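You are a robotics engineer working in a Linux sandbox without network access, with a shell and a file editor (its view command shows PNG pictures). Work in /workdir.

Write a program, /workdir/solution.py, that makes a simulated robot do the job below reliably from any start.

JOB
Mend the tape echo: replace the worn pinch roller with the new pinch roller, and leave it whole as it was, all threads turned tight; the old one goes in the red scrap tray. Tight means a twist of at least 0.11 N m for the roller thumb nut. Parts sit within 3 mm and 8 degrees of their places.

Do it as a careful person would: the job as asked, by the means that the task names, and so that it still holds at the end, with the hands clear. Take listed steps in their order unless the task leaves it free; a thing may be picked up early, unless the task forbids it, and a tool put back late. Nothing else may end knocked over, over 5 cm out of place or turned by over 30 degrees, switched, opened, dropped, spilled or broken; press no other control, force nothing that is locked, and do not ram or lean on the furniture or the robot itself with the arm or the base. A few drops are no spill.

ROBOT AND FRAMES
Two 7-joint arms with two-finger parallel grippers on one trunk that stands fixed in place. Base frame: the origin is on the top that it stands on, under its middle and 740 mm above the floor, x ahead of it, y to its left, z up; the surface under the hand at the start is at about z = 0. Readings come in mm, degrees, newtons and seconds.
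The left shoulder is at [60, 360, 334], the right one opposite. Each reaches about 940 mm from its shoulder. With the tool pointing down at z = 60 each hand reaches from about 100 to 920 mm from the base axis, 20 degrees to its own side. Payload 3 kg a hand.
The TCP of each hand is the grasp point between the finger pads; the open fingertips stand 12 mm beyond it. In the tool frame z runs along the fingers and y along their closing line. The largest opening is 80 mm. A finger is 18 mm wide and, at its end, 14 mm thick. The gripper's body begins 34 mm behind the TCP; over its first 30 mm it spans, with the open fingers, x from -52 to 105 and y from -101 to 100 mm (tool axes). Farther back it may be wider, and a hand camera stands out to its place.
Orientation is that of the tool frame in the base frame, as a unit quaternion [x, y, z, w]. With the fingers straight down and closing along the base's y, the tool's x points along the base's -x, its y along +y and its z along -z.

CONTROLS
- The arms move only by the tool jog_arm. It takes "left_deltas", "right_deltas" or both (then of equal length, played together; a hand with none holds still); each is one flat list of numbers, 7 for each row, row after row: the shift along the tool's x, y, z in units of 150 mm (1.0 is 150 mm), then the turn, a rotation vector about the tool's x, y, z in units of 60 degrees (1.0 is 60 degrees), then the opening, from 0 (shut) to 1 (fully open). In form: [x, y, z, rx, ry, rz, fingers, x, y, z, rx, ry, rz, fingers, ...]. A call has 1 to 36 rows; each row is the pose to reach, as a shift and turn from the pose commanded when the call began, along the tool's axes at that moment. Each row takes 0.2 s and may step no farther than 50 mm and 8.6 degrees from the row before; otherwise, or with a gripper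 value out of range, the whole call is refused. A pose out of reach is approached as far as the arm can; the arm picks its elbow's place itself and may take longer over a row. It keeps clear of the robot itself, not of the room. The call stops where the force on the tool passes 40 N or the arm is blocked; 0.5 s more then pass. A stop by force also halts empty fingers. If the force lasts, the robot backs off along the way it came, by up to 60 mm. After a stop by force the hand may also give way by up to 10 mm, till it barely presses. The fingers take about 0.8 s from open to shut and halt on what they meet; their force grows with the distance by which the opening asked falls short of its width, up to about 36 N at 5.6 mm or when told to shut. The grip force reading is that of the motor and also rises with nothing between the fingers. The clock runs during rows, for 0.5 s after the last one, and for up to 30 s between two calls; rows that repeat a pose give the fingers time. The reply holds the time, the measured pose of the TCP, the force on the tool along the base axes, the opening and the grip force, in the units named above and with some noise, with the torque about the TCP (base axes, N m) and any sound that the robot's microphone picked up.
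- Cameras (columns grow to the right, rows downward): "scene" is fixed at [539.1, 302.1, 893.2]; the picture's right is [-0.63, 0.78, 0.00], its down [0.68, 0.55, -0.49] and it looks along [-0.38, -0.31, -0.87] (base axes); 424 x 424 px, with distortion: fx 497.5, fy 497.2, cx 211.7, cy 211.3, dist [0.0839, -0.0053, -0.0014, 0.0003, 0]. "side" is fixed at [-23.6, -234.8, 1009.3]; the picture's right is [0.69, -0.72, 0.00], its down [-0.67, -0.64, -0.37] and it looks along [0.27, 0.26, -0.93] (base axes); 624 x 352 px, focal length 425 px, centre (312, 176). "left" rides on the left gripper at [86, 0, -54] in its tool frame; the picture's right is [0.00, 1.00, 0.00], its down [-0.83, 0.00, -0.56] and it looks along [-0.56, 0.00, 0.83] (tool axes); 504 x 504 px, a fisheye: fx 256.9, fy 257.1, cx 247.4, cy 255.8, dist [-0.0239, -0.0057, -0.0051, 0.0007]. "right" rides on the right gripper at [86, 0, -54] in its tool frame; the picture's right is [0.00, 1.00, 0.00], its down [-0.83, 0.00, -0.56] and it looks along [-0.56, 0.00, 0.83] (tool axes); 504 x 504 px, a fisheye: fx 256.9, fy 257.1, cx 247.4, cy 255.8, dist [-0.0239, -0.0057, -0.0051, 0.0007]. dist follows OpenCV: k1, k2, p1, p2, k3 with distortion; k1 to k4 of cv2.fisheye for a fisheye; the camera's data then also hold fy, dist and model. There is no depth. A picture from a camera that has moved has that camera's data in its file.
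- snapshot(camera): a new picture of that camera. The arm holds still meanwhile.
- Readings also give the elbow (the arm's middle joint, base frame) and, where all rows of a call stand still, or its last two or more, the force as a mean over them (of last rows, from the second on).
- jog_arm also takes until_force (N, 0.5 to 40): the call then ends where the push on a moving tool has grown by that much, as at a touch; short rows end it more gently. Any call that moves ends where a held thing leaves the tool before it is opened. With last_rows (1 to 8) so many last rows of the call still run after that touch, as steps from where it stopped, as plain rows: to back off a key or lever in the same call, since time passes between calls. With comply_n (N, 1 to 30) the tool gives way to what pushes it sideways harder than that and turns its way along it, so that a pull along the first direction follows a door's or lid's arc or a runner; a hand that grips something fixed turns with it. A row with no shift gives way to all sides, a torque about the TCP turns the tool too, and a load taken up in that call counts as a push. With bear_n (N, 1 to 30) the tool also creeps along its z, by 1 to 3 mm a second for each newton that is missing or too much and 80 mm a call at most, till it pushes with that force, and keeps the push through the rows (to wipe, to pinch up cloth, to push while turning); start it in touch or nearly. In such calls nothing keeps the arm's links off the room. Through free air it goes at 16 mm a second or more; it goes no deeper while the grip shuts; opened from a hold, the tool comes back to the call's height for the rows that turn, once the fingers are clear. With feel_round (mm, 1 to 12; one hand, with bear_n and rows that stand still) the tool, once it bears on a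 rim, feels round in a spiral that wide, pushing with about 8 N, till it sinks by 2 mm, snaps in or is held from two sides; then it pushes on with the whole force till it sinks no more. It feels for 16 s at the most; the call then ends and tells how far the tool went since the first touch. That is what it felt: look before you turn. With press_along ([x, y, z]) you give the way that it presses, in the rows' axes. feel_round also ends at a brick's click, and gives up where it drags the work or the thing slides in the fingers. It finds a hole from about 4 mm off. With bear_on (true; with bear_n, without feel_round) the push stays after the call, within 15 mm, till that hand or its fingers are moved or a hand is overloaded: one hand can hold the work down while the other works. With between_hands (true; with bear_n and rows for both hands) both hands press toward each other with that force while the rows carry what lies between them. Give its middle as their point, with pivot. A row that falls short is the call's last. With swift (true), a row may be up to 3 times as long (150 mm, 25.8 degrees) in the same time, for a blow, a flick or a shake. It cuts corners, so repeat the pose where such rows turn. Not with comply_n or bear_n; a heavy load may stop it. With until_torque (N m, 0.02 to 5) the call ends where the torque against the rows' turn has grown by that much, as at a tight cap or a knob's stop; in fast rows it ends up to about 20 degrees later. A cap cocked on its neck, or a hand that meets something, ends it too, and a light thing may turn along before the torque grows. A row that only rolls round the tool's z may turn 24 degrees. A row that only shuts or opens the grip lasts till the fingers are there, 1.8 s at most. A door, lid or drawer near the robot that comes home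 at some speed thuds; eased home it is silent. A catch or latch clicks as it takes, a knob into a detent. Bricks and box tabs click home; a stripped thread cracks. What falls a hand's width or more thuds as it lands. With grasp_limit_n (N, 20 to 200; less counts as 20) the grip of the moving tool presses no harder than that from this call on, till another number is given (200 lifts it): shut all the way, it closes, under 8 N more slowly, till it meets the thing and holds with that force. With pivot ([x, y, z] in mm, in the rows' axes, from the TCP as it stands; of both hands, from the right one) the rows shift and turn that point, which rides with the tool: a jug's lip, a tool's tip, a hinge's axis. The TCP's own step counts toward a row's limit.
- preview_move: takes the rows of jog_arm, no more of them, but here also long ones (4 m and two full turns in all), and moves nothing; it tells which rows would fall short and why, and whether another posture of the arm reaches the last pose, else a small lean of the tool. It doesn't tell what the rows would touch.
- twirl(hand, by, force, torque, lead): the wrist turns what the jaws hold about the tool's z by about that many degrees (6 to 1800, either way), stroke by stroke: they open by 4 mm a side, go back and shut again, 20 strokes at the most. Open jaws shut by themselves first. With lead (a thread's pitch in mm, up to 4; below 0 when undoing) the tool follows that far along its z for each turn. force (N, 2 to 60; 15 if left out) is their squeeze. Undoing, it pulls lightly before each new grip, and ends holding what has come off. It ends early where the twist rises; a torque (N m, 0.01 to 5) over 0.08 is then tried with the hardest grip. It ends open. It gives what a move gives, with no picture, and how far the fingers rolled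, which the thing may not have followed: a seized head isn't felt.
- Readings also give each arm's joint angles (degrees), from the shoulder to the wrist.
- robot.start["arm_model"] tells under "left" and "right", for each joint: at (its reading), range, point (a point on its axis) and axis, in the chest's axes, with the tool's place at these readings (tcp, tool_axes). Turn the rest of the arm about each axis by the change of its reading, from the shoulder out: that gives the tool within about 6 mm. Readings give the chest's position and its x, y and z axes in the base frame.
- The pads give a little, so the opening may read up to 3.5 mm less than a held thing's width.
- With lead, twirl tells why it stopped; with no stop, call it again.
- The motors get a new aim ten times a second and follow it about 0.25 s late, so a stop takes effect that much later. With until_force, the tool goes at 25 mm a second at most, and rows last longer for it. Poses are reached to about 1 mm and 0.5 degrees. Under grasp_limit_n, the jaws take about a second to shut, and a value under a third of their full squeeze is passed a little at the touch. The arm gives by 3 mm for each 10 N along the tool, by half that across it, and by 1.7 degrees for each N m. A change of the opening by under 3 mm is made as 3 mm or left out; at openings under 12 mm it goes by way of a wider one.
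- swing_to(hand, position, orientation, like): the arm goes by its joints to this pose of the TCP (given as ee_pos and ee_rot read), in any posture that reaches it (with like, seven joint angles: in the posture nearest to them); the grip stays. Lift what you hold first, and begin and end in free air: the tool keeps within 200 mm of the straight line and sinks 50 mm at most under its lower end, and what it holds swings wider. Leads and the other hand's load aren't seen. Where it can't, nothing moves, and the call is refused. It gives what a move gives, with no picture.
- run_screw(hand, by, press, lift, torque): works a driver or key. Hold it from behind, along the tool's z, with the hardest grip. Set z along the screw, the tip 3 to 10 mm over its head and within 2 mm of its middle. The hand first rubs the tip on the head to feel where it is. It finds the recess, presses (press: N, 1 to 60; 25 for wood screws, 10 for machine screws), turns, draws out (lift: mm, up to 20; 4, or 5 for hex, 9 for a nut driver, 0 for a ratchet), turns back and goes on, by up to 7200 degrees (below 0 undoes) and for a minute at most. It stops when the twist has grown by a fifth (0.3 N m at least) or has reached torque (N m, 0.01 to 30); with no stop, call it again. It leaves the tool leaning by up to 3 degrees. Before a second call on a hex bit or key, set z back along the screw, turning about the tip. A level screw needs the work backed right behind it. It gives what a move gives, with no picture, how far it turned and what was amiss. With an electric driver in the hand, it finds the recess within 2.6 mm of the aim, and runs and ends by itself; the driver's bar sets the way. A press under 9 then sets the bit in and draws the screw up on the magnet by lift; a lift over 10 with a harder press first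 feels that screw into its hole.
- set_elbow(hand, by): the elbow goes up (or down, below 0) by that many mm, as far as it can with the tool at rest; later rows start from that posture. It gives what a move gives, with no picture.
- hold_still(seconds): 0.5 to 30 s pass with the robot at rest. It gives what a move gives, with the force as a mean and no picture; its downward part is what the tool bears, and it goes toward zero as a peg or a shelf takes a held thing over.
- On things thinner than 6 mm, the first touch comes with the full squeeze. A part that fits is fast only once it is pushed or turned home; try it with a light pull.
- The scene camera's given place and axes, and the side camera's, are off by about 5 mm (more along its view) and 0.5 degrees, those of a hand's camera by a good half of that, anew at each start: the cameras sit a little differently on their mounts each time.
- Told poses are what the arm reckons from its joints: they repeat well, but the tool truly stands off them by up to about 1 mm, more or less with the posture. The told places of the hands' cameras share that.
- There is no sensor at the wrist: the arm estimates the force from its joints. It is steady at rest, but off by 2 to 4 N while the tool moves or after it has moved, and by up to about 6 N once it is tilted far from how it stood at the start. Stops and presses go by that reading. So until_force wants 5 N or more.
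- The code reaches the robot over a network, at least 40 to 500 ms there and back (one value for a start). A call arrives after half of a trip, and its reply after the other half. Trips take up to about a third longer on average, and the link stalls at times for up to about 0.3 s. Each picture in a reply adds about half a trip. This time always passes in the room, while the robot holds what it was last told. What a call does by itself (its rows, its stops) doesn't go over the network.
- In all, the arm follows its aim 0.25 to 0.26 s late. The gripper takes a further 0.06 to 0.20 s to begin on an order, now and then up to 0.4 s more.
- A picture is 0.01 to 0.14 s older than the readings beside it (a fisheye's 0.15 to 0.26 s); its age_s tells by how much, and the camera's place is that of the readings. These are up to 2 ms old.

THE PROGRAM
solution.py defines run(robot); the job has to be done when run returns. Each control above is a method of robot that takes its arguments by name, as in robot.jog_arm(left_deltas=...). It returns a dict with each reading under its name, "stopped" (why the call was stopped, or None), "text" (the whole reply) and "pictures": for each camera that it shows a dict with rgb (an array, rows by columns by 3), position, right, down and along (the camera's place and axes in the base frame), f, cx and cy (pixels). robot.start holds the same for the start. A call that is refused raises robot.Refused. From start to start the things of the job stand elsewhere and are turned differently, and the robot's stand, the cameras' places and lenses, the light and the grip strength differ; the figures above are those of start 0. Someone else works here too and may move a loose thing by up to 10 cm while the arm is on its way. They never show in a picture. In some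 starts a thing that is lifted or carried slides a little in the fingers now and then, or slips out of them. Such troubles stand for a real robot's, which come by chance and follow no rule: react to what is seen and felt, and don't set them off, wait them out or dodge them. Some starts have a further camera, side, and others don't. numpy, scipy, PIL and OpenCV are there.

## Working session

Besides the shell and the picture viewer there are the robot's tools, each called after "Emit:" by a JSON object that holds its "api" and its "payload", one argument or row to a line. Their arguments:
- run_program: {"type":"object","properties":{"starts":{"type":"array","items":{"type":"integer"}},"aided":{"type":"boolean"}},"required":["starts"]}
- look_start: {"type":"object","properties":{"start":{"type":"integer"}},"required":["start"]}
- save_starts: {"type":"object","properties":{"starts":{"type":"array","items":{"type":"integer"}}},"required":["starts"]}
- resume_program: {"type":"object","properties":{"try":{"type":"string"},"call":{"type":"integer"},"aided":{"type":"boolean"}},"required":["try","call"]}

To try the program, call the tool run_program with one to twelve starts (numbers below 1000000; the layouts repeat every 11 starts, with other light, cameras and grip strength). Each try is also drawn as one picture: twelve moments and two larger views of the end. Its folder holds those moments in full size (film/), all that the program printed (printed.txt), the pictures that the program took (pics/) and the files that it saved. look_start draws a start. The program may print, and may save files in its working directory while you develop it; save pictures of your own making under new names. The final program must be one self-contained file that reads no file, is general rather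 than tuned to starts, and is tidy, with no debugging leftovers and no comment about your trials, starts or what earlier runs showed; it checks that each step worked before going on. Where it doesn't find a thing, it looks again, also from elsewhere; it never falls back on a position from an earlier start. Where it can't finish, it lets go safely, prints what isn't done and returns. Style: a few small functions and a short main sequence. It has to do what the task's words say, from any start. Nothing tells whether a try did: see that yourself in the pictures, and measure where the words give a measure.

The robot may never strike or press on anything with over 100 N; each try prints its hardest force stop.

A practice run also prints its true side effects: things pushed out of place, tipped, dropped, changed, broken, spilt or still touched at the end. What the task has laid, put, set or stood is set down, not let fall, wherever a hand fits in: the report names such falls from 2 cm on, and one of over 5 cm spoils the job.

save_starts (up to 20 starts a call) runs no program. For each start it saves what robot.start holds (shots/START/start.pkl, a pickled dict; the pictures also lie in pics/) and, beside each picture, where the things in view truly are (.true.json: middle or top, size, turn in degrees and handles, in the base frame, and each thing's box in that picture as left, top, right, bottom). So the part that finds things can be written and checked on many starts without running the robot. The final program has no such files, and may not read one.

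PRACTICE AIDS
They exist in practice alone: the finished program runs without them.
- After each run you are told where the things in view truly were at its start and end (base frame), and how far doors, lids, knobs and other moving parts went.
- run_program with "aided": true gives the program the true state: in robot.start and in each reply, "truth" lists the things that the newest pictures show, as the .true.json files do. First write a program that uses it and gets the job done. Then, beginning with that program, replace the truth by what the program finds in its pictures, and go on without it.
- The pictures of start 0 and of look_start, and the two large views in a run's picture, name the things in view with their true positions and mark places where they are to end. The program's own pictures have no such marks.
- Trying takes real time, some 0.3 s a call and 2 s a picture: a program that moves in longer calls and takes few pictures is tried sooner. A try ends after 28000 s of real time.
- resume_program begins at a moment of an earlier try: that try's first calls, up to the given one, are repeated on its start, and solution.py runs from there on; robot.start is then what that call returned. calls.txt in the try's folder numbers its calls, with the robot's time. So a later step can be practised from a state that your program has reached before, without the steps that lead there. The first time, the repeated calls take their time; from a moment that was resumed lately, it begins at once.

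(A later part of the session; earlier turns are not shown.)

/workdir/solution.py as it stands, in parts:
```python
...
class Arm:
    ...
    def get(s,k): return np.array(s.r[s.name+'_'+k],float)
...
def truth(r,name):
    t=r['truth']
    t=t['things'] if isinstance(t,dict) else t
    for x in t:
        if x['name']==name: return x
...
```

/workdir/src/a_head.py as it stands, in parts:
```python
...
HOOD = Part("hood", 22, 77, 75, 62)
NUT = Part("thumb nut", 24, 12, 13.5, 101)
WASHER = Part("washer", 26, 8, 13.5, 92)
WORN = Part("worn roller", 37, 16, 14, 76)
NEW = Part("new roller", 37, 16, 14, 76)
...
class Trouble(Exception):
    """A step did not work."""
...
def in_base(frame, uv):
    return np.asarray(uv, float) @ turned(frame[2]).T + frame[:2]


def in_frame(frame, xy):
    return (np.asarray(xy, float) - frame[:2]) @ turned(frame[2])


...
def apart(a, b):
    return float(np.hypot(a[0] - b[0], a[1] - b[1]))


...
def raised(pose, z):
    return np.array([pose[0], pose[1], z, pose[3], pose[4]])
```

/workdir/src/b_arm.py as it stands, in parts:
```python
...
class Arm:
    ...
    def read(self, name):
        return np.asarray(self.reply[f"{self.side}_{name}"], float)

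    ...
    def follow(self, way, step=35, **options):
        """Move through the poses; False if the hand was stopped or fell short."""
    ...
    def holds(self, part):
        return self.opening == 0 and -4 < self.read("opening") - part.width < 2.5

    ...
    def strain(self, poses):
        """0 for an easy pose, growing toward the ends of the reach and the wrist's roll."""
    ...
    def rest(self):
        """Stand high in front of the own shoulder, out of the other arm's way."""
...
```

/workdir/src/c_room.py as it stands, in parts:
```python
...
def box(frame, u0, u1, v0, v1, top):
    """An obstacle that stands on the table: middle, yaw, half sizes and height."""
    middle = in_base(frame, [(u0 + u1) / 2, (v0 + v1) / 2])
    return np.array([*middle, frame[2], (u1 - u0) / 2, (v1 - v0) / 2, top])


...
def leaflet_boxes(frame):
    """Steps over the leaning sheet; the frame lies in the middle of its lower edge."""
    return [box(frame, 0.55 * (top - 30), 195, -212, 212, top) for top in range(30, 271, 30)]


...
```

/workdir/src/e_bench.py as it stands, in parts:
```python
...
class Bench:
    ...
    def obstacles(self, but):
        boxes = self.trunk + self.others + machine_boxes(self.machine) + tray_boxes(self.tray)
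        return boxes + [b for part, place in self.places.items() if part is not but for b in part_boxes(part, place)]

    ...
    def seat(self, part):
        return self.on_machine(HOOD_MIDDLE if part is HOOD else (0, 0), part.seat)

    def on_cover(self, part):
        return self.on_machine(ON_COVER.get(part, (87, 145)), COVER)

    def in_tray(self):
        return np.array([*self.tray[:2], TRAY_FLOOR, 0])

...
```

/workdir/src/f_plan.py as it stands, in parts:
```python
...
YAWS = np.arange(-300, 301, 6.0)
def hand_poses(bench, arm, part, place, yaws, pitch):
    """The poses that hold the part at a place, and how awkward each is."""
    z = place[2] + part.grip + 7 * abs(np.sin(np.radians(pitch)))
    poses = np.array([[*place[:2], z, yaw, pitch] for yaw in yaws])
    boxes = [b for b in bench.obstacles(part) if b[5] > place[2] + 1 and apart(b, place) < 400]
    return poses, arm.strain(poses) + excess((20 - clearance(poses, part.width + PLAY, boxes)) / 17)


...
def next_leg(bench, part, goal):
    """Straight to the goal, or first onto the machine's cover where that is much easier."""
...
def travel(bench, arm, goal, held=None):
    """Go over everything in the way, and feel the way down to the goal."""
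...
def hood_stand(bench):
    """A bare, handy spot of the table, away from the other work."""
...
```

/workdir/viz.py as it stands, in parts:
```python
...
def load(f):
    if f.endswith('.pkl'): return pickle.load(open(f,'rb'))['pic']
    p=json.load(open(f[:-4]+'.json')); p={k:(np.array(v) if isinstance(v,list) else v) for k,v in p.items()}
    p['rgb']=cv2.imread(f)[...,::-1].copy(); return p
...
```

```bash
cd /workdir; cat > src/y_dev.py <<'E'


# ================================================================ dev harness
import pickle as _pk, sys as _sys, traceback as _tb
np.set_printoptions(precision=1, suppress=True, linewidth=250)
_NAMES = {'green roller hood': 'hood', 'roller thumb nut': 'thumb nut', 'white roller washer': 'washer', 'worn pinch roller': 'worn roller', 'new pinch roller': 'new roller', 'red scrap tray inside': 'tray', 'tape echo': 'echo', 'tape echo leaflet': 'leaflet'}
def log(*a):
    with open('log.txt', 'a') as f: print(*a, file=f)
class _Spy:
    def __init__(s, robot):
        s._r, s.start, s.Refused, s.n, s.truth, s.seen = robot, robot.start, robot.Refused, 0, {}, {}
        s._note(robot.start)
    def _note(s, r):
        s.seen = {_NAMES.get(t['name'], t['name']): t for t in r.get('truth') or []}
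        for k, t in s.seen.items():
            o = s.truth.get(k)
            if o != t: log('      T', k, t.get('centre', t.get('top')), 'yaw', t.get('yaw'), 'tilt', t.get('tilt'), t.get('foot_top_z'))
            s.truth[k] = t
    def __getattr__(s, name):
        def call(**kw):
            who = [f.name for f in _tb.extract_stack()[:-1] if f.name not in ('<lambda>', '<module>', 'call', 'run', '_run')][-4:]
            try: r = getattr(s._r, name)(**kw)
            except s.Refused as e:
                log('REFUSED', name, e); raise
            s.n += 1
            args = {k: (len(v) // 7 if k.endswith('deltas') else v) for k, v in kw.items()}
            if name == 'snapshot':
                p = dict(r['pictures'][kw['camera']]); p['png'] = cv2.imencode('.png', p.pop('rgb'))[1]
                side = kw['camera']
                _pk.dump(dict(pic=p, truth=r.get('truth'), who=who, side=side, last=s.__dict__.get('last_' + side), note=s.__dict__.get('note')), open('p%03d.pkl' % s.n, 'wb'))
                log(s.n, 'snap', side, '>'.join(who), s.__dict__.get('note', ''))
            elif name == 'preview_move':
                log(s.n, 'preview', args, r['text'][:200].replace('\n', ' | ') if 'short' in r['text'] else 'ok')
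            else:
                side = kw.get('hand') or ('left' if 'left_deltas' in kw else 'right')
                R = Rotation.from_quat(r[side + '_ee_rot']).as_matrix()
                s.__dict__['last_' + side] = {k[len(side) + 1:]: v for k, v in r.items() if k.startswith(side)}
                extra = {k: v for k, v in r.items() if 'rolled' in k or 'first touch' in k or 'heard' in k or 'sound' in k}
                log(s.n, 't%.0f' % r['time'], '>'.join(who), name[:5], side[0], {k: v for k, v in args.items() if k != 'hand'}, np.array(r[side + '_ee_pos']), 'y%.1f p%.1f' % (np.degrees(np.arctan2(-R[0, 1], R[1, 1])), -np.degrees(np.arcsin(R[2, 0]))),
                    'op', r[side + '_opening'], 'g', r[side + '_finger_force'], 'F', r[side + '_wrist_force'], 'q', np.round(r[side + '_joint angles']).astype(int), extra or '', (r['stopped'] or '')[:140])
            if 'truth' in r: s._note(r)
            return r
        return call
_run = run
def run(robot):
    try: _run(_Spy(robot))
    except Exception:
        log(_tb.format_exc()); raise
E
cat > src/z_truth.py <<'E'


def true_place(t, part):
    return np.array([*t['centre'][:2], t['foot_top_z'][0], t['yaw'] + 90 if part is HOOD else 0], float)
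def survey(bench):
    rb = bench.robot
    for arm in bench.arms: arm.follow([raised(arm.pose, 430)])
    for arm in bench.arms: arm.rest()
    for arm, ys in zip(bench.arms, ((300, 0), (-300,))):
        for y in ys:
            pose = np.array([392., y, 400, 0, -20]); arm.follow([pose], step=45); rb.snapshot(camera=arm.side)
        arm.rest()
    T = rb.truth
    hood = true_place(T['hood'], HOOD); bench.places[HOOD] = hood
    bench.places[NEW] = true_place(T['new roller'], NEW)
    bench.machine = np.array([*in_base(hood[[0, 1, 3]], [-6, 0]), hood[3]])
    bench.tray = np.array([*T['tray']['top'][:2], T['tray']['yaw']])
    l = T['leaflet']; lf = np.array([*in_base(np.array([*l['centre'][:2], l['yaw'] + 90]), [-96, 0]), l['yaw'] + 90])
    bench.others = leaflet_boxes(lf)
    for n in ('enamel mug', 'duct tape', 'pen pot', 'insulating tape'):
        if n in T: bench.others.append(box(np.array([*T[n]['centre'][:2], 0]), -55, 55, -55, 55, 100))
    for p in (NUT, WASHER, WORN): bench.places[p] = bench.seat(p)
    g = np.stack(np.meshgrid(np.arange(60, 600, 15), np.arange(-600, 450, 15)), -1).reshape(-1, 2).astype(float)
    d = np.min([np.linalg.norm(np.maximum(np.abs(in_frame(b, g)) - b[3:5], 0), axis=1) for b in bench.obstacles(None)], axis=0)
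    bench.bare = list(g[d > 80])
    def cost(arm): return sum(hand_poses(bench, arm, p, q, YAWS, 0)[0].shape[0] * 0 + arm.strain(hand_poses(bench, arm, p, q, YAWS, 0)[0]).min() for p, q in ((NUT, bench.seat(NUT)), (NUT, bench.on_cover(NUT)), (WASHER, bench.on_cover(WASHER)), (NEW, bench.on_cover(NEW))))
    log('costs', [cost(a) for a in bench.arms])
    bench.main = min(bench.arms, key=cost)
    arm = bench.main
    for dy, z in ((0, 200), (-80, 170), (80, 170), (0, 170)):
        travel(bench, arm, np.array([*hood[:2], z, hood[3] + dy + 35 * arm.out * -1, 0])); rb.note = ('calib',); rb.snapshot(camera=arm.side)
def find(bench, arm, part):
    rb = bench.robot; rb.note = ('find', part.name, bench.places[part], bench.machine)
    rb.snapshot(camera=arm.side)
    if part.name not in rb.seen:
        log('NOT SEEN', part.name)
        arm.follow([raised(arm.pose, 300)]); rb.snapshot(camera=arm.side)
        if part.name not in rb.seen: rb.snapshot(camera='scene')
        if part.name not in rb.seen: raise Trouble('lost ' + part.name)
    t = rb.seen[part.name]
    if 'tray' in rb.truth: bench.tray = np.array([*rb.truth['tray']['top'][:2], rb.truth['tray']['yaw']])
    if 20 < t['tilt'] < 160: raise Trouble('tilted ' + part.name)
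    p = true_place(t, part)
    if part is NUT and apart(p, bench.machine) < 3: bench.machine[:2] = p[:2]
    return p
def slide_in_hand(bench, arm, part):
    rb = bench.robot; rb.note = ('held', part.name, None, bench.machine)
    rb.snapshot(camera=arm.side)
    if not arm.holds(part): return None
    p = true_place(rb.truth[part.name], part)
    shift = p[:3] + [0, 0, part.grip] - arm.read('ee_pos'); log('shift', shift)
    return shift * (np.abs(shift) > 1.2)
E
cat > mk.sh <<'E'
#!/bin/bash
# usage: mk.sh truth|dev|final
cd /workdir
case $1 in
 truth) cat src/a_head.py src/b_arm.py src/c_room.py src/e_bench.py src/f_plan.py src/g_job.py src/y_dev.py src/z_truth.py > solution.py;;
 dev) cat src/[a-g]_*.py src/y_dev.py src/x_note.py > solution.py;;
 final) cat src/[a-g]_*.py > solution.py;;
esac
python -m py_compile solution.py && wc -l solution.py
E
chmod +x mk.sh; ./mk.sh truth
cat > tmp/fake.py <<'E'
import sys,json,glob,pickle,time,os
os.chdir('/workdir/tmp')
exec(open('/workdir/solution.py').read())
class Rb: 
    Refused=Exception
for i in range(11):
    rb=Rb(); rb.start=pickle.load(open(f'/workdir/shots/{i}/start.pkl','rb'))
    rb.truth={_NAMES.get(t['name'],t['name']):t for f in glob.glob(f'/workdir/shots/{i}/pics/*.true.json') for t in json.load(open(f))['things']}
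    rb.snapshot=lambda **k:None
    Arm.follow=lambda s,way,**k:(setattr(s,'pose',way[-1]),True)[1]
    Arm.can_follow=lambda s,way:True
    b=Bench(rb); t=time.time(); survey(b)
    st=hood_stand(b); print(i,b.main.side,'machine',b.machine,'stand',st,'%.1f'%(time.time()-t))
    for part,goal in ((HOOD,st),(NUT,b.on_cover(NUT)),(WASHER,b.on_cover(WASHER)),(WORN,b.in_tray()),(NEW,b.seat(NEW)),(WASHER,b.seat(WASHER)),(NUT,b.seat(NUT)),(HOOD,b.seat(HOOD))):
        for k in range(3):
            t=time.time(); leg=next_leg(b,part,goal); print('    ',part.name,leg.arm.side,'%.2f'%leg.cost,leg.take,leg.give,'%.1fs'%(time.time()-t))
            b.places[part]=leg.goal; leg.arm.pose=leg.give
            if apart(leg.goal,goal)<1: break
E
python tmp/fake.py
```

```text
578 solution.py
0 left machine [ 175.1 -134.8  -12. ] stand [ 435. -270.    0.  -12.] 1.9
     hood left 0.19 [ 181. -136.  137.    0.    0.] [ 435. -270.   75.    0.    0.] 0.1s
     thumb nut left 0.02 [ 175.1 -134.8  114.5   -6.     0. ] [ 263.3 -138.2   85.5   -6.     0. ] 0.0s
     washer left 0.09 [ 175.1 -134.8  105.5  -12.     0. ] [275.8 -79.5  85.5 -12.    0. ] 0.0s
     worn roller left 0.66 [ 175.1 -134.8   90.   -42.     0. ] [290.4 -11.   86.  -42.    0. ] 0.1s
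     worn roller right 0.49 [290.4 -11.   86.   18.    0. ] [310. 207.  18.  60.   0.] 0.5s
     new roller left 0.52 [ 260. -285.   14. -234.    0.] [ 175.1 -134.8   90.  -222.     0. ] 0.5s
     washer left 0.08 [ 275.8  -79.5   85.5 -150.     0. ] [ 175.1 -134.8  105.5 -180.     0. ] 0.0s
     thumb nut left 0.02 [ 263.3 -138.2   85.5 -186.     0. ] [ 175.1 -134.8  114.5 -186.     0. ] 0.0s
     hood left 0.17 [ 435. -270.   75. -180.    0.] [ 181. -136.  137. -180.    0.] 0.1s
1 right machine [242.2 -45.7  16. ] stand [ 390. -165.    0.   16.] 1.9
     hood right 0.61 [248. -44. 137.  18.   0.] [ 390. -165.   75.   18.    0.] 0.1s
     thumb nut right 0.48 [242.2 -45.7 114.5  18.    0. ] [321.7  -7.3  85.5  18.    0. ] 0.0s
     washer right 0.50 [242.2 -45.7 105.5  18.    0. ] [305.2  50.4  85.5  54.    0. ] 0.0s
     worn roller right 1.05 [242.2 -45.7  90.   42.    0. ] [274. 339.  18.  36.   0.] 0.1s
     new roller left 1.07 [ 204.  -281.    15.8 -192.    15. ] [ 285.9  117.7   87.8 -192.    15. ] 0.5s
     new roller right 0.45 [285.9 117.7  86.   42.    0. ] [242.2 -45.7  90.   42.    0. ] 0.1s
     washer right 0.51 [305.2  50.4  85.5  54.    0. ] [242.2 -45.7 105.5  24.    0. ] 0.0s
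     thumb nut right 0.48 [321.7  -7.3  85.5  24.    0. ] [242.2 -45.7 114.5  24.    0. ] 0.0s
     hood right 0.60 [ 390. -165.   75.   18.    0.] [248. -44. 137.  18.   0.] 0.1s
2 right machine [256.   38.4   6. ] stand [ 330. -120.    0.    6.] 2.1
     hood right 0.50 [262.  39. 137.   6.   0.] [ 330. -120.   75.    6.    0.] 0.1s
     thumb nut right 0.01 [256.   38.4 114.5   6.    0. ] [341.   62.4  85.5   6.    0. ] 0.0s
     washer right 0.05 [256.   38.4 105.5   6.    0. ] [334.7 122.1  85.5  48.    0. ] 0.0s
     worn roller right 0.64 [256.   38.4  90.   30.    0. ] [327.4 191.7  86.   36.    0. ] 0.1s
     worn roller right 0.91 [327.4 191.7  87.8  36.   15. ] [246.  380.   19.8  42.   15. ] 0.5s
     new roller right 1.73 [116.   8.  14.  42.   0.] [256.   38.4  90.   30.    0. ] 0.6s
     washer right 0.05 [334.7 122.1  85.5  48.    0. ] [256.   38.4 105.5  18.    0. ] 0.1s
     thumb nut right 0.02 [341.   62.4  85.5  12.    0. ] [256.   38.4 114.5  12.    0. ] 0.0s
     hood right 0.48 [ 330. -120.   75.    6.    0.] [262.  39. 137.   6.   0.] 0.1s
3 left machine [ 237.8 -144.1  -29. ] stand [  75. -135.    0.  -29.] 1.9
     hood left 0.08 [ 243. -147.  137.  -30.    0.] [  75. -135.   75.  -30.    0.] 0.1s
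     thumb nut left 0.01 [ 237.8 -144.1  114.5  -30.     0. ] [ 321.1 -173.2   85.5  -30.     0. ] 0.0s
     washer left 0.04 [ 237.8 -144.1  105.5  -30.     0. ] [ 350.2 -120.7   85.5   12.     0. ] 0.0s
     worn roller left 0.64 [ 237.8 -144.1   90.     0.     0. ] [384.1 -59.4  86.    0.    0. ] 0.1s
     worn roller right 0.49 [384.1 -59.4  86.    0.    0. ] [278. 183.  18.  60.   0.] 0.4s
     new roller right 0.72 [ 431. -325.   14.   18.    0.] [384.1 -59.4  86.    0.    0. ] 0.5s
     new roller left 0.04 [384.1 -59.4  86.    0.    0. ] [ 237.8 -144.1   90.     0.     0. ] 0.0s
     washer left 0.04 [ 350.2 -120.7   85.5   12.     0. ] [ 237.8 -144.1  105.5  -18.     0. ] 0.0s
     thumb nut left 0.02 [ 321.1 -173.2   85.5  -24.     0. ] [ 237.8 -144.1  114.5  -24.     0. ] 0.0s
     hood left 0.06 [  75. -135.   75.  -30.    0.] [ 243. -147.  137.  -30.    0.] 0.1s
4 right machine [266.2   0.4  15. ] stand [ 390. -135.    0.   15.] 1.9
     hood right 0.11 [272.   2. 137.  18.   0.] [ 390. -135.   75.   18.    0.] 0.1s
     thumb nut right 0.02 [266.2   0.4 114.5  18.    0. ] [346.4  37.5  85.5  18.    0. ] 0.0s
     washer right 0.04 [266.2   0.4 105.5  18.    0. ] [330.8  95.4  85.5  54.    0. ] 0.0s
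     worn roller right 0.63 [266.2   0.4  90.   42.    0. ] [312.7 163.   86.   42.    0. ] 0.1s
     worn roller right 1.14 [312.7 163.   87.8  42.   15. ] [254.  391.   19.8  30.   15. ] 0.4s
     new roller left 1.26 [ 172.  -266.    17.5    0.   -30. ] [312.7 163.   89.5  -6.  -30. ] 0.5s
     new roller right 0.03 [312.7 163.   86.   42.    0. ] [266.2   0.4  90.   42.    0. ] 0.0s
     washer right 0.05 [330.8  95.4  85.5  54.    0. ] [266.2   0.4 105.5  24.    0. ] 0.0s
     thumb nut right 0.02 [346.4  37.5  85.5  18.    0. ] [266.2   0.4 114.5  18.    0. ] 0.0s
     hood right 0.10 [ 390. -135.   75.   18.    0.] [272.   2. 137.  18.   0.] 0.1s
5 left machine [198.  -99.8  -2. ] stand [450. 255.   0.  -2.] 1.8
     hood left 0.17 [ 204. -100.  137.  -42.    0.] [450. 255.  75. -42.   0.] 0.1s
     thumb nut left 0.03 [198.  -99.8 114.5  -6.    0. ] [285.5 -87.8  85.5  -6.    0. ] 0.0s
     washer left 0.07 [198.  -99.8 105.5  -6.    0. ] [287.6 -27.9  85.5 -48.    0. ] 0.0s
     worn roller left 0.75 [198.  -99.8  90.  -30.    0. ] [290.   42.1  86.  -30.    0. ] 0.1s
     worn roller right 0.54 [290.   42.1  86.   24.    0. ] [247. 264.  18.  24.   0.] 0.5s
     new roller left 0.54 [ 294. -244.   14. -228.    0.] [ 198.   -99.8   90.  -156.     0. ] 0.5s
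     washer left 0.05 [ 287.6  -27.9   85.5 -144.     0. ] [ 198.   -99.8  105.5 -174.     0. ] 0.0s
     thumb nut left 0.02 [ 285.5  -87.8   85.5 -174.     0. ] [ 198.   -99.8  114.5 -174.     0. ] 0.0s
     hood left 0.21 [ 450.  255.   75. -108.    0.] [ 204. -100.  137. -108.    0.] 0.1s
6 left machine [181.1 -47.  -10. ] stand [435. 240.   0. -10.] 1.8
     hood left 0.14 [187. -48. 137. -12.   0.] [435. 240.  75. -12.   0.] 0.1s
     thumb nut left 0.01 [181.1 -47.  114.5 -12.    0. ] [269.4 -47.3  85.5 -12.    0. ] 0.0s
     washer left 0.06 [181.1 -47.  105.5 -12.    0. ] [279.8  11.8  85.5 -54.    0. ] 0.0s
     worn roller left 1.10 [181.1 -47.   90.  -36.    0. ] [291.9  80.7  86.  -36.    0. ] 0.1s
     worn roller right 0.58 [291.9  80.7  86.   18.    0. ] [211. 255.  18. 120.   0.] 0.4s
     new roller left 0.08 [ 249. -244.   14.  -48.    0.] [181.1 -47.   90.  -42.    0. ] 0.5s
     washer left 0.06 [279.8  11.8  85.5 -54.    0. ] [181.1 -47.  105.5 -18.    0. ] 0.0s
     thumb nut left 0.02 [269.4 -47.3  85.5 -18.    0. ] [181.1 -47.  114.5 -18.    0. ] 0.0s
     hood left 0.13 [435. 240.  75. -12.   0.] [187. -48. 137. -12.   0.] 0.1s
7 left machine [ 277.  -310.5    5. ] stand [  90. -165.    0.    5.] 2.0
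     hood left 0.14 [ 283. -310.  137.  -12.    0.] [  90. -165.   75.  -12.    0.] 0.1s
     thumb nut left 0.02 [ 277.  -310.5  114.5    0.     0. ] [ 362.4 -288.    85.5    0.     0. ] 0.0s
     washer left 0.08 [ 277.  -310.5  105.5    0.     0. ] [ 357.2 -228.2   85.5  -42.     0. ] 0.0s
     worn roller left 0.54 [ 277.  -310.5   90.   -24.     0. ] [187.  -2.  18. -18.   0.] 0.1s
     new roller right 1.49 [ 206.  -556.    17.5  -48.   -30. ] [ 351.1 -158.5   89.5  -18.   -30. ] 0.4s
     new roller left 0.06 [ 351.1 -158.5   86.   -24.     0. ] [ 277.  -310.5   90.   -24.     0. ] 0.1s
     washer left 0.09 [ 357.2 -228.2   85.5  -42.     0. ] [ 277.  -310.5  105.5   -6.     0. ] 0.0s
     thumb nut left 0.02 [ 362.4 -288.    85.5   -6.     0. ] [ 277.  -310.5  114.5    0.     0. ] 0.0s
     hood left 0.14 [  90. -165.   75.  -12.    0.] [ 283. -310.  137.  -12.    0.] 0.1s
8 left machine [225.3 -29.2 -17. ] stand [ 195. -180.    0.  -17.] 1.9
     hood left 0.08 [231. -31. 137. -18.   0.] [ 195. -180.   75.  -18.    0.] 0.1s
     thumb nut left 0.01 [225.3 -29.2 114.5 -18.    0. ] [312.8 -40.3  85.5 -18.    0. ] 0.0s
     washer left 0.04 [225.3 -29.2 105.5 -18.    0. ] [330.4  17.   85.5  24.    0. ] 0.0s
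     worn roller left 0.68 [225.3 -29.2  90.   12.    0. ] [350.9  84.   86.   12.    0. ] 0.1s
     worn roller right 0.53 [350.9  84.   86.   12.    0. ] [246. 323.  18.  96.   0.] 0.4s
     new roller left 0.04 [ 381. -255.   14.   12.    0.] [225.3 -29.2  90.   12.    0. ] 0.6s
     washer left 0.04 [330.4  17.   85.5  24.    0. ] [225.3 -29.2 105.5  -6.    0. ] 0.0s
     thumb nut left 0.02 [312.8 -40.3  85.5 -12.    0. ] [225.3 -29.2 114.5 -12.    0. ] 0.0s
     hood left 0.06 [ 195. -180.   75.  -18.    0.] [231. -31. 137. -18.   0.] 0.1s
9 left machine [ 271.1 -215.8    8. ] stand [ 240. -375.    0.    8.] 2.1
     hood left 0.53 [ 277. -215.  137. -174.    0.] [ 240. -375.   75. -174.    0.] 0.1s
     thumb nut left 0.01 [ 271.1 -215.8  114.5 -174.     0. ] [ 355.1 -188.9   85.5 -174.     0. ] 0.0s
     washer left 0.04 [ 271.1 -215.8  105.5 -174.     0. ] [ 346.8 -129.5   85.5 -132.     0. ] 0.1s
     worn roller left 0.64 [ 271.1 -215.8   90.  -144.     0. ] [ 337.   -60.1   86.  -144.     0. ] 0.1s
     worn roller right 0.49 [337.  -60.1  86.   36.    0. ] [ 93. 150.  18.  42.   0.] 0.4s
     new roller left 0.61 [121. -70.  14.   0.   0.] [ 271.1 -215.8   90.     6.     0. ] 0.5s
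     washer left 0.08 [ 346.8 -129.5   85.5  -36.     0. ] [ 271.1 -215.8  105.5    0.     0. ] 0.1s
     thumb nut left 0.02 [ 355.1 -188.9   85.5    0.     0. ] [ 271.1 -215.8  114.5    0.     0. ] 0.0s
     hood left 0.54 [ 240. -375.   75. -174.    0.] [ 277. -215.  137. -174.    0.] 0.1s
10 left machine [ 288.4 -167.2   22. ] stand [ 105. -165.    0.   22.] 2.2
     hood left 0.13 [ 294. -165.  137. -156.    0.] [ 105. -165.   75. -156.    0.] 0.1s
     thumb nut left 0.01 [ 288.4 -167.2  114.5 -156.     0. ] [ 363.5 -120.7   85.5 -156.     0. ] 0.0s
     washer left 0.05 [ 288.4 -167.2  105.5 -156.     0. ] [ 341.   -65.1   85.5 -120.     0. ] 0.0s
     worn roller left 0.63 [ 288.4 -167.2   90.  -132.     0. ] [ 314.8   -0.2   86.  -132.     0. ] 0.1s
     worn roller right 0.55 [314.8  -0.2  86.   48.    0. ] [199. 195.  18. 120.   0.] 0.5s
     new roller left 0.65 [ 224. -381.   14. -162.    0.] [ 288.4 -167.2   90.  -132.     0. ] 0.5s
     washer left 0.05 [ 341.   -65.1   85.5 -120.     0. ] [ 288.4 -167.2  105.5 -150.     0. ] 0.0s
     thumb nut left 0.02 [ 363.5 -120.7   85.5 -150.     0. ] [ 288.4 -167.2  114.5 -150.     0. ] 0.0s
     hood left 0.07 [ 105. -165.   75. -156.    0.] [ 294. -165.  137. -156.    0.] 0.1s
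```

Emit:
{"api": "run_program", "payload": {
  "starts": [22,23,24,25,26,27,28,29,30,31,32,33],
  "aided": true
}}

```text
start 22: the program ran to its end; ended at 744 s after 271 calls; force stops 0; side effects: none; picture: runs/010_start22/film.png
truly, at the start (base frame, mm): tape echo middle [210.0, -76.0, 55.0], turned -102.0 degrees; new pinch roller middle [260.0, -285.0, 8.0], turned 143.0 degrees; green roller hood middle [181.0, -136.0, 101.0], turned -102.0 degrees; red scrap tray inside top [310.0, 207.0, 4.0], turned -76.0 degrees; tape echo leaflet middle [529.0, 24.0, 133.0], turned -91.0 degrees; enamel mug middle [350.0, -550.0, 40.0], turned -102.0 degrees; duct tape middle [520.0, -480.0, 24.0], turned -105.0 degrees; red scrap tray middle [310.0, 207.0, 18.0], turned -76.0 degrees
truly, at the end (base frame, mm): tape echo middle [210.0, -76.0, 55.0], turned -102.0 degrees; new pinch roller middle [175.0, -134.0, 84.0], turned 156.0 degrees; green roller hood middle [181.0, -136.0, 102.0], turned -102.0 degrees; worn pinch roller middle [310.0, 207.0, 12.0], turned -60.0 degrees; red scrap tray inside top [310.0, 208.0, 4.0], turned -76.0 degrees

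start 23: the program ran to its end; ended at 715 s after 285 calls; force stops 0; side effects: none; picture: runs/010_start23/film.png
truly, at the start (base frame, mm): tape echo middle [246.0, 23.0, 55.0], turned -74.0 degrees; new pinch roller middle [204.0, -281.0, 8.0], turned 53.0 degrees; green roller hood middle [248.0, -44.0, 101.0], turned -74.0 degrees; red scrap tray inside top [274.0, 339.0, 4.0], turned -101.0 degrees; tape echo leaflet middle [560.0, 70.0, 133.0], turned -89.0 degrees; duct tape middle [520.0, -380.0, 24.0], turned -105.0 degrees; pen pot middle [510.0, 470.0, 49.0], turned -71.0 degrees; red scrap tray middle [274.0, 339.0, 18.0], turned -101.0 degrees; enamel mug middle [350.0, -450.0, 40.0], turned -102.0 degrees
truly, at the end (base frame, mm): tape echo middle [246.0, 23.0, 55.0], turned -74.0 degrees; new pinch roller middle [242.0, -45.0, 84.0], turned 53.0 degrees; white roller washer middle [243.0, -45.0, 96.0], turned -64.0 degrees; roller thumb nut middle [242.0, -45.0, 107.0], turned 115.0 degrees; green roller hood middle [248.0, -44.0, 102.0], turned -75.0 degrees; worn pinch roller middle [274.0, 339.0, 12.0], turned -82.0 degrees; red scrap tray inside top [274.0, 340.0, 4.0], turned -102.0 degrees

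start 24: the program ran to its end; ended at 747 s after 305 calls; force stops 0; side effects: pressed on partition with the arm or base; picture: runs/010_start24/film.png
truly, at the start (base frame, mm): tape echo middle [271.0, 105.0, 55.0], turned -84.0 degrees; new pinch roller middle [116.0, 8.0, 8.0], turned -71.0 degrees; green roller hood middle [262.0, 39.0, 101.0], turned -84.0 degrees; red scrap tray inside top [246.0, 380.0, 4.0], turned -91.0 degrees; tape echo leaflet middle [513.0, 77.0, 133.0], turned -89.0 degrees; pen pot middle [510.0, 520.0, 49.0], turned -71.0 degrees
truly, at the end (base frame, mm): tape echo middle [271.0, 105.0, 55.0], turned -84.0 degrees; new pinch roller middle [256.0, 38.0, 84.0], turned -82.0 degrees; green roller hood middle [262.0, 39.0, 101.0], turned -84.0 degrees; worn pinch roller middle [246.0, 381.0, 12.0], turned -72.0 degrees; red scrap tray inside top [246.0, 380.0, 4.0], turned -91.0 degrees

start 25: the program ran to its end; ended at 116 s after 84 calls; force stops 0; side effects: none; picture: runs/010_start25/film.png
truly, at the start (base frame, mm): tape echo middle [288.0, -97.0, 55.0], turned -119.0 degrees; new pinch roller middle [431.0, -325.0, 8.0], turned -70.0 degrees; green roller hood middle [243.0, -146.0, 101.0], turned -119.0 degrees; red scrap tray inside top [278.0, 183.0, 4.0], turned -74.0 degrees; tape echo leaflet middle [599.0, -102.0, 133.0], turned -96.0 degrees; duct tape middle [570.0, -530.0, 24.0], turned -105.0 degrees; enamel mug middle [400.0, -600.0, 40.0], turned -102.0 degrees; pen pot middle [560.0, 320.0, 49.0], turned -71.0 degrees
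truly, at the end (base frame, mm): tape echo middle [288.0, -97.0, 55.0], turned -119.0 degrees; new pinch roller middle [431.0, -325.0, 8.0], turned -70.0 degrees; white roller washer middle [237.0, -144.0, 96.0], turned -119.0 degrees; roller thumb nut middle [237.0, -144.0, 107.0], turned -119.0 degrees; green roller hood middle [51.0, -196.0, 46.0], turned 172.0 degrees; worn pinch roller middle [237.0, -144.0, 84.0], turned -119.0 degrees; red scrap tray inside top [278.0, 183.0, 4.0], turned -74.0 degrees
Stopped: tilted hood. Not done: taking off the hood, taking off the thumb nut, taking off the washer, scrapping the worn roller, fitting the new roller, fitting the washer, tightening the thumb nut, refitting the hood.

start 26: the program ran to its end; ended at 1038 s after 281 calls; force stops 0; side effects: echo nut is still touched; picture: runs/010_start26/film.png
truly, at the start (base frame, mm): tape echo middle [270.0, 69.0, 55.0], turned -75.0 degrees; new pinch roller middle [173.0, -266.0, 8.0], turned -114.0 degrees; green roller hood middle [272.0, 2.0, 101.0], turned -75.0 degrees; red scrap tray inside top [254.0, 391.0, 4.0], turned -103.0 degrees; tape echo leaflet middle [590.0, 159.0, 133.0], turned -85.0 degrees; pen pot middle [560.0, 520.0, 49.0], turned -71.0 degrees; duct tape middle [570.0, -330.0, 24.0], turned -105.0 degrees; red scrap tray middle [254.0, 391.0, 18.0], turned -103.0 degrees; insulating tape middle [380.0, 600.0, 10.0], turned -76.0 degrees; enamel mug middle [400.0, -400.0, 40.0], turned -102.0 degrees
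truly, at the end (base frame, mm): tape echo middle [270.0, 69.0, 55.0], turned -75.0 degrees; new pinch roller middle [266.0, 1.0, 84.0], turned 165.0 degrees; white roller washer middle [266.0, 1.0, 96.0], turned -89.0 degrees; roller thumb nut middle [331.0, -429.0, 584.0], turned -135.0 degrees; green roller hood middle [390.0, -135.0, 38.0], turned -79.0 degrees; worn pinch roller middle [253.0, 392.0, 12.0], turned -180.0 degrees; red scrap tray inside top [255.0, 393.0, 4.0], turned -103.0 degrees
Stopped: the thumb nut does not get tight. Not done: tightening the thumb nut, refitting the hood.

start 27: the program ran to its end; ended at 708 s after 259 calls; force stops 0; side effects: none; picture: runs/010_start27/film.png
truly, at the start (base frame, mm): tape echo middle [223.0, -35.0, 55.0], turned -92.0 degrees; new pinch roller middle [294.0, -244.0, 8.0], turned -51.0 degrees; green roller hood middle [204.0, -100.0, 101.0], turned -92.0 degrees; red scrap tray inside top [247.0, 264.0, 4.0], turned -108.0 degrees; duct tape middle [570.0, -430.0, 24.0], turned -105.0 degrees; enamel mug middle [400.0, -500.0, 40.0], turned -102.0 degrees; tape echo leaflet middle [483.0, -48.0, 133.0], turned -94.0 degrees
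truly, at the end (base frame, mm): tape echo middle [222.0, -35.0, 55.0], turned -92.0 degrees; new pinch roller middle [199.0, -100.0, 84.0], turned 22.0 degrees; green roller hood middle [204.0, -100.0, 102.0], turned -92.0 degrees; worn pinch roller middle [247.0, 264.0, 12.0], turned -91.0 degrees; red scrap tray inside top [248.0, 265.0, 4.0], turned -108.0 degrees

start 28: the program ran to its end; ended at 769 s after 270 calls; force stops 0; side effects: none; picture: runs/010_start28/film.png
truly, at the start (base frame, mm): tape echo middle [214.0, 14.0, 55.0], turned -100.0 degrees; new pinch roller middle [250.0, -244.0, 8.0], turned -177.0 degrees; green roller hood middle [187.0, -48.0, 101.0], turned -100.0 degrees; red scrap tray inside top [211.0, 255.0, 4.0], turned -102.0 degrees; duct tape middle [570.0, -430.0, 24.0], turned -105.0 degrees; enamel mug middle [400.0, -500.0, 40.0], turned -102.0 degrees; tape echo leaflet middle [509.0, -64.0, 133.0], turned -104.0 degrees; pen pot middle [560.0, 420.0, 49.0], turned -71.0 degrees
truly, at the end (base frame, mm): tape echo middle [213.0, 14.0, 55.0], turned -100.0 degrees; new pinch roller middle [180.0, -46.0, 84.0], turned -177.0 degrees; green roller hood middle [187.0, -47.0, 102.0], turned -100.0 degrees; worn pinch roller middle [211.0, 256.0, 12.0], turned 27.0 degrees; red scrap tray inside top [211.0, 256.0, 4.0], turned -102.0 degrees

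start 29: the program ran to its end; ended at 100 s after 83 calls; force stops 0; side effects: none; picture: runs/010_start29/film.png
truly, at the start (base frame, mm): tape echo middle [294.0, -243.0, 55.0], turned -85.0 degrees; new pinch roller middle [206.0, -556.0, 8.0], turned 21.0 degrees; green roller hood middle [283.0, -310.0, 101.0], turned -85.0 degrees; red scrap tray inside top [187.0, -2.0, 4.0], turned -63.0 degrees; pen pot middle [560.0, 220.0, 49.0], turned -71.0 degrees; tape echo leaflet middle [596.0, -281.0, 133.0], turned -90.0 degrees; enamel mug middle [400.0, -700.0, 40.0], turned -102.0 degrees; duct tape middle [570.0, -630.0, 24.0], turned -105.0 degrees; red scrap tray middle [187.0, -2.0, 18.0], turned -63.0 degrees
truly, at the end (base frame, mm): tape echo middle [294.0, -243.0, 55.0], turned -85.0 degrees; new pinch roller middle [206.0, -556.0, 8.0], turned 21.0 degrees; green roller hood middle [283.0, -310.0, 101.0], turned -85.0 degrees; red scrap tray inside top [187.0, -2.0, 4.0], turned -63.0 degrees
Stopped: no hand can bring the hood there. Not done: taking off the hood, taking off the thumb nut, taking off the washer, scrapping the worn roller, fitting the new roller, fitting the washer, tightening the thumb nut, refitting the hood.

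start 30: the program ran to its end; ended at 759 s after 273 calls; force stops 0; side effects: none; picture: runs/010_start30/film.png
truly, at the start (base frame, mm): tape echo middle [265.0, 26.0, 55.0], turned -107.0 degrees; new pinch roller middle [380.0, -255.0, 8.0], turned -75.0 degrees; green roller hood middle [231.0, -31.0, 101.0], turned -107.0 degrees; red scrap tray inside top [246.0, 323.0, 4.0], turned -127.0 degrees; tape echo leaflet middle [561.0, 6.0, 133.0], turned -98.0 degrees; pen pot middle [560.0, 470.0, 49.0], turned -71.0 degrees; duct tape middle [570.0, -380.0, 24.0], turned -105.0 degrees; enamel mug middle [400.0, -450.0, 40.0], turned -102.0 degrees
truly, at the end (base frame, mm): tape echo middle [265.0, 26.0, 55.0], turned -107.0 degrees; new pinch roller middle [224.0, -29.0, 84.0], turned -75.0 degrees; green roller hood middle [230.0, -31.0, 102.0], turned -107.0 degrees; worn pinch roller middle [246.0, 323.0, 12.0], turned -137.0 degrees; red scrap tray inside top [247.0, 323.0, 4.0], turned -127.0 degrees

start 31: the program ran to its end; ended at 775 s after 289 calls; force stops 0; side effects: none; picture: runs/010_start31/film.png
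truly, at the start (base frame, mm): tape echo middle [284.0, -148.0, 55.0], turned -82.0 degrees; new pinch roller middle [121.0, -70.0, 8.0], turned 126.0 degrees; green roller hood middle [277.0, -215.0, 101.0], turned -82.0 degrees; red scrap tray inside top [93.0, 150.0, 4.0], turned -92.0 degrees; enamel mug middle [350.0, -550.0, 40.0], turned -102.0 degrees; tape echo leaflet middle [542.0, -30.0, 133.0], turned -87.0 degrees; duct tape middle [520.0, -480.0, 24.0], turned -105.0 degrees
truly, at the end (base frame, mm): tape echo middle [284.0, -148.0, 55.0], turned -82.0 degrees; new pinch roller middle [271.0, -215.0, 84.0], turned 127.0 degrees; green roller hood middle [277.0, -215.0, 102.0], turned -82.0 degrees; worn pinch roller middle [93.0, 150.0, 12.0], turned -76.0 degrees; red scrap tray inside top [93.0, 151.0, 4.0], turned -92.0 degrees

start 32: the program ran to its end; ended at 793 s after 285 calls; force stops 0; side effects: none; picture: runs/010_start32/film.png
truly, at the start (base frame, mm): tape echo middle [285.0, -99.0, 55.0], turned -68.0 degrees; new pinch roller middle [224.0, -381.0, 8.0], turned 20.0 degrees; green roller hood middle [294.0, -165.0, 101.0], turned -68.0 degrees; red scrap tray inside top [199.0, 195.0, 4.0], turned -103.0 degrees; tape echo leaflet middle [563.0, -184.0, 133.0], turned -88.0 degrees; enamel mug middle [350.0, -600.0, 40.0], turned -102.0 degrees; duct tape middle [520.0, -530.0, 24.0], turned -105.0 degrees
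truly, at the end (base frame, mm): tape echo middle [285.0, -99.0, 55.0], turned -68.0 degrees; green roller hood middle [294.0, -165.0, 102.0], turned -68.0 degrees; worn pinch roller middle [200.0, 195.0, 12.0], turned 4.0 degrees; red scrap tray inside top [199.0, 196.0, 4.0], turned -103.0 degrees

start 33: the program ran to its end; ended at 581 s after 318 calls; force stops 0; side effects: none; picture: runs/010_start33/film.png
truly, at the start (base frame, mm): tape echo middle [210.0, -76.0, 55.0], turned -102.0 degrees; new pinch roller middle [260.0, -285.0, 8.0], turned 143.0 degrees; green roller hood middle [181.0, -136.0, 101.0], turned -102.0 degrees; red scrap tray inside top [310.0, 207.0, 4.0], turned -76.0 degrees; tape echo leaflet middle [529.0, 24.0, 133.0], turned -91.0 degrees; enamel mug middle [350.0, -550.0, 40.0], turned -102.0 degrees; duct tape middle [520.0, -480.0, 24.0], turned -105.0 degrees
truly, at the end (base frame, mm): tape echo middle [210.0, -76.0, 55.0], turned -102.0 degrees; new pinch roller middle [203.0, -297.0, 8.0], turned 134.0 degrees; white roller washer middle [276.0, -80.0, 76.0], turned -133.0 degrees; roller thumb nut middle [263.0, -138.0, 78.0], turned -96.0 degrees; green roller hood middle [435.0, -269.0, 38.0], turned -102.0 degrees; worn pinch roller middle [311.0, 208.0, 12.0], turned -60.0 degrees; red scrap tray inside top [310.0, 207.0, 4.0], turned -76.0 degrees
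Stopped: the new roller does not get to its place. Not done: fitting the new roller, fitting the washer, tightening the thumb nut, refitting the hood.
```

```bash
cd /workdir/runs; echo ---25; tail -32 010_start25/log.txt | cut -c1-260; echo ---29; tail -28 010_start29/log.txt | cut -c1-330 | head -16
```

```text
---25
60 t86 bring>take>travel>follow jog_a l {'left_deltas': 5} [ 242.4 -146.1  166.3] y-29.9 p-0.1 op 36.0 g 0.0 F [0.3, -0.6, -0.7] q [ 61  13  10 129  -4  38  43]  
61 t87 take>travel>lower>follow jog_a l {'left_deltas': 1, 'until_force': 12} [ 242.6 -146.1  166.6] y-30.1 p-0.1 op 36.0 g 0.0 F [0.0, -0.5, -0.4] q [ 60  13  10 129  -4  38  43]  
62 snap left _run_code>bring>take>find ('find', 'hood', array([ 243., -146.,   62.,  -29.]), array([ 237.8, -143.1,  -29. ]))
63 t88 bring>take>settle>follow jog_a l {'left_deltas': 1} [ 242.6 -146.1  166.6] y-30.1 p-0.1 op 36.0 g 0.1 F [0.0, -0.5, -0.4] q [ 60  13  10 129  -4  38  43]  
64 t90 bring>take>settle>follow jog_a l {'left_deltas': 1} [ 242.7 -146.3  167.7] y-30.0 p-0.0 op 36.0 g 0.0 F [0.1, -0.5, -1.2] q [ 60  12  10 130  -3  38  42]  
65 t91 bring>take>settle>follow jog_a l {'left_deltas': 1} [ 243.6 -145.3  166.2] y-30.1 p-0.0 op 36.0 g 0.1 F [0.4, 0.3, -0.8] q [ 60  12  10 130  -3  38  42]  
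66 t92 bring>take>settle>follow jog_a l {'left_deltas': 1} [ 242.7 -146.2  167.3] y-30.1 p0.0 op 36.0 g 0.1 F [0.1, 0.1, -0.4] q [ 60  12  10 129  -4  38  43]  
67 t94 bring>take>lower>follow jog_a l {'left_deltas': 7, 'until_force': 12} [ 243.6 -145.9  136.4] y-30.1 p-0.1 op 36.0 g 0.1 F [-0.1, 0.0, -0.1] q [ 61  16   9 130  -5  34  44]  
68 t95 bring>take>grip>follow jog_a l {'left_deltas': 2} [ 243.1 -146.8  137.1] y-29.7 p0.0 op 21.1 g 45.0 F [-0.3, -2.4, 0.4] q [ 60  16   9 130  -4  34  44]  
69 t97 bring>set_down>travel>follow jog_a l {'left_deltas': 5} [ 243.5 -145.6  205.5] y-29.7 p-0.1 op 21.1 g 45.5 F [-0.1, -0.4, -2.8] q [ 59   8  11 129  -2  43  42] {'heard': 'pop'} 
      T hood [243.0, -145.0, 169.0] yaw -119.0 tilt 0 [131.0, 208.0]
70 t99 bring>set_down>travel>follow jog_a l {'left_deltas': 6} [ 156.5 -140.7  204.6] y-29.7 p-0.1 op 21.1 g 45.2 F [-0.2, 0.8, -2.9] q [ 64   4  15 134  -2  42  51]  
      T hood [156.0, -140.0, 168.0] yaw -119.0 tilt 0 [130.0, 207.0]
71 t100 bring>let_go>grip>follow jog_a l {'left_deltas': 2} [ 156.6 -140.6  204.5] y-29.7 p-0.0 op 36.1 g 0.0 F [0.3, 0.4, -1.5] q [ 64   4  15 134  -1  41  50]  
      T hood [49.0, -197.0, 49.0] yaw -172.0 tilt 87 [1.0, 97.0]
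72 t101 _run_code>bring>let_go>follow jog_a l {'left_deltas': 3} [ 156.5 -140.6  205.8] y-29.7 p-0.0 op 36.1 g 0.1 F [0.7, -0.1, -0.8] q [ 64   4  15 134  -1  42  50]  
      T hood [51.0, -196.0, 46.0] yaw 172.0 tilt 90 [0.0, 91.0]
73 snap left _run_module_as_main>_run_code>bring>find ('find', 'hood', array([  75., -135.,    0.,  -29.]), array([ 237.8, -143.1,  -29. ]))
      T washer [237.0, -144.0, 96.0] yaw -119.0 tilt 0 [92.0, 100.0]
      T thumb nut [237.0, -144.0, 107.0] yaw -119.0 tilt 0 [101.0, 113.0]
      T worn roller [237.0, -144.0, 84.0] yaw -119.0 tilt 0 [76.0, 92.0]
74 t103 _run_module_as_main>_run_code>rest>follow jog_a l {'left_deltas': 1} [ 156.4 -140.7  205.9] y-29.7 p0.1 op 36.1 g 0.0 F [0.7, -0.3, -0.8] q [ 64   4  15 134  -2  42  51]  
75 t104 _run_module_as_main>_run_code>rest>follow jog_a l {'left_deltas': 3} [ 156.4 -140.7  205.7] y-29.7 p0.1 op 36.1 g 0.0 F [0.9, -0.4, -0.7] q [ 64   4  15 134  -2  42  51]  
76 t105 _run_module_as_main>_run_code>rest>follow jog_a l {'left_deltas': 4} [178.7 -68.3 363.9] y-26.3 p-0.0 op 36.1 g 0.0 F [-0.4, -1.0, -1.3] q [ 63 -20  10 135   4  65  45]  
77 t106 _run_module_as_main>_run_code>rest>follow jog_a l {'left_deltas': 2} [200.    2.4 397.4] y-22.3 p0.2 op 36.1 g 0.1 F [1.2, -1.0, -1.4] q [ 60 -32   7 140   4  72  43]  
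78 t108 _run_module_as_main>_run_code>rest>follow jog_a l {'left_deltas': 2} [221.5  73.9 431. ] y-18.5 p0.0 op 36.1 g 0.1 F [-0.3, 0.0, -1.5] q [ 58 -42   2 142   1  80  41]  
79 t109 _run_module_as_main>_run_code>rest>follow jog_a l {'left_deltas': 2} [261.  125.  465.1] y-14.8 p0.1 op 36.1 g 0.0 F [0.7, 0.0, -0.8] q [ 54 -46  -3 139  -2  86  37]  
80 t110 _run_module_as_main>_run_code>rest>follow jog_a l {'left_deltas': 2} [307.  186.5 498.9] y-11.1 p-0.0 op 36.1 g 0.0 F [-0.4, 0.4, -1.3] q [ 50 -46 -10 134  -7  92  32]  
81 t112 _run_module_as_main>_run_code>rest>follow jog_a l {'left_deltas': 3} [340.5 270.4 533.3] y-7.5 p-0.3 op 36.1 g 0.0 F [0.3, 0.2, -0.5] q [ 46 -48 -16 128 -12  99  26]  
82 t113 _run_module_as_main>_run_code>rest>follow jog_a l {'left_deltas': 3} [346.1 357.9 566.7] y-3.8 p0.0 op 36.1 g 0.1 F [0.7, -0.4, -0.3] q [ 43 -50 -22 122 -17 106  20]  
83 t114 _run_module_as_main>_run_code>rest>follow jog_a l {'left_deltas': 2} [329.5 429.5 600.1] y0.2 p0.3 op 36.1 g 0.0 F [1.8, -1.8, -0.6] q [ 41 -53 -24 116 -21 113  17]  
84 t116 _run_module_as_main>_run_code>rest>follow jog_a l {'left_deltas': 1} [329.6 429.6 600.1] y0.2 p0.2 op 36.1 g 0.0 F [1.6, -1.3, -0.7] q [ 41 -53 -24 116 -21 113  17]  
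---29
56 snap left _run_module_as_main>_run_code>survey ('calib',)
57 preview {'left_deltas': 8} left hand would fall short: row 6, 7, 8 (row 6: the arm would meet the other arm; short by 38.0 mm and 0.0 degrees; no clear posture reaches the last pose from here; it does with the tool turned by [-
58 preview {'left_deltas': 8} left hand would fall short: row 6, 7, 8 (row 6: the arm would meet the other arm; short by 38.0 mm and 0.0 degrees; no clear posture reaches the last pose from here; it does with the tool turned by [-
59 preview {'left_deltas': 9} left hand would fall short: row 7, 8, 9 (row 7: the arm would meet the other arm; short by 38.0 mm and 0.0 degrees; no clear posture reaches the last pose from here; it does with the tool turned by [2
60 preview {'left_deltas': 10} left hand would fall short: row 8, 9, 10 (row 8: the arm would meet the other arm; short by 38.0 mm and 0.0 degrees; no clear posture reaches the last pose from here; it does with the tool turned by [
61 preview {'left_deltas': 12} left hand would fall short: row 10, 11, 12 (row 10: the arm would meet the other arm; short by 38.0 mm and 0.0 degrees; no clear posture reaches the last pose from here; it does with the tool turned b
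62 preview {'left_deltas': 11} left hand would fall short: row 9, 10, 11 (row 9: the arm would meet the other arm; short by 38.0 mm and 0.0 degrees; no clear posture reaches the last pose from here; it does with the tool turned by 
63 preview {'left_deltas': 8} left hand would fall short: row 6, 7, 8 (row 6: the arm would meet the other arm; short by 38.0 mm and 0.0 degrees; no clear posture reaches the last pose from here; it does with the tool turned by [-
64 preview {'left_deltas': 13} left hand would fall short: row 11, 12, 13 (row 11: the arm would meet the other arm; short by 36.0 mm and 0.0 degrees; no clear posture reaches the last pose from here; it does with the tool turned b
65 preview {'left_deltas': 9} left hand would fall short: row 6, 7, 8, 9 (row 6: the arm would meet the other arm; short by 76.0 mm and 0.0 degrees; no clear posture reaches the last pose from here; it does with the tool turned by
66 preview {'left_deltas': 10} left hand would fall short: row 4, 5, 6, 7, 8, 9, 10 (row 4: the arm would meet the other arm; short by 9.0 mm and 39.0 degrees; no clear posture reaches the last pose from here; it does with the tool
67 preview {'left_deltas': 11} left hand would fall short: row 3, 4, 5, 6, 7, 8, 9, 10, 11 (row 3: the arm would meet the other arm; short by 1.0 mm and 6.0 degrees; no clear posture reaches the last pose from here; it does with th
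68 preview {'left_deltas': 12} left hand would fall short: row 3, 4, 5, 6, 7, 8, 9, 10, 11, 12 (row 3: the arm would meet the other arm; short by 1.0 mm and 7.0 degrees; no clear posture reaches the last pose from here; it does wit
69 preview {'left_deltas': 13} left hand would fall short: row 3, 4, 5, 6, 7, 8, 9, 10, 11, 12, 13 (row 3: the arm would meet the other arm; short by 1.0 mm and 6.0 degrees; no clear posture reaches the last pose from here; it does
70 preview {'left_deltas': 13} left hand would fall short: row 3, 4, 5, 6, 7, 11, 12, 13 (row 3: the arm would meet the other arm; short by 2.0 mm and 19.0 degrees; no clear posture reaches the last pose from here; it does with the
71 preview {'left_deltas': 14} left hand would fall short: row 3, 4, 5, 6, 7, 12, 13, 14 (row 3: the arm would meet the other arm; short by 1.0 mm and 16.0 degrees; no clear posture reaches the last pose from here; it does with the
```

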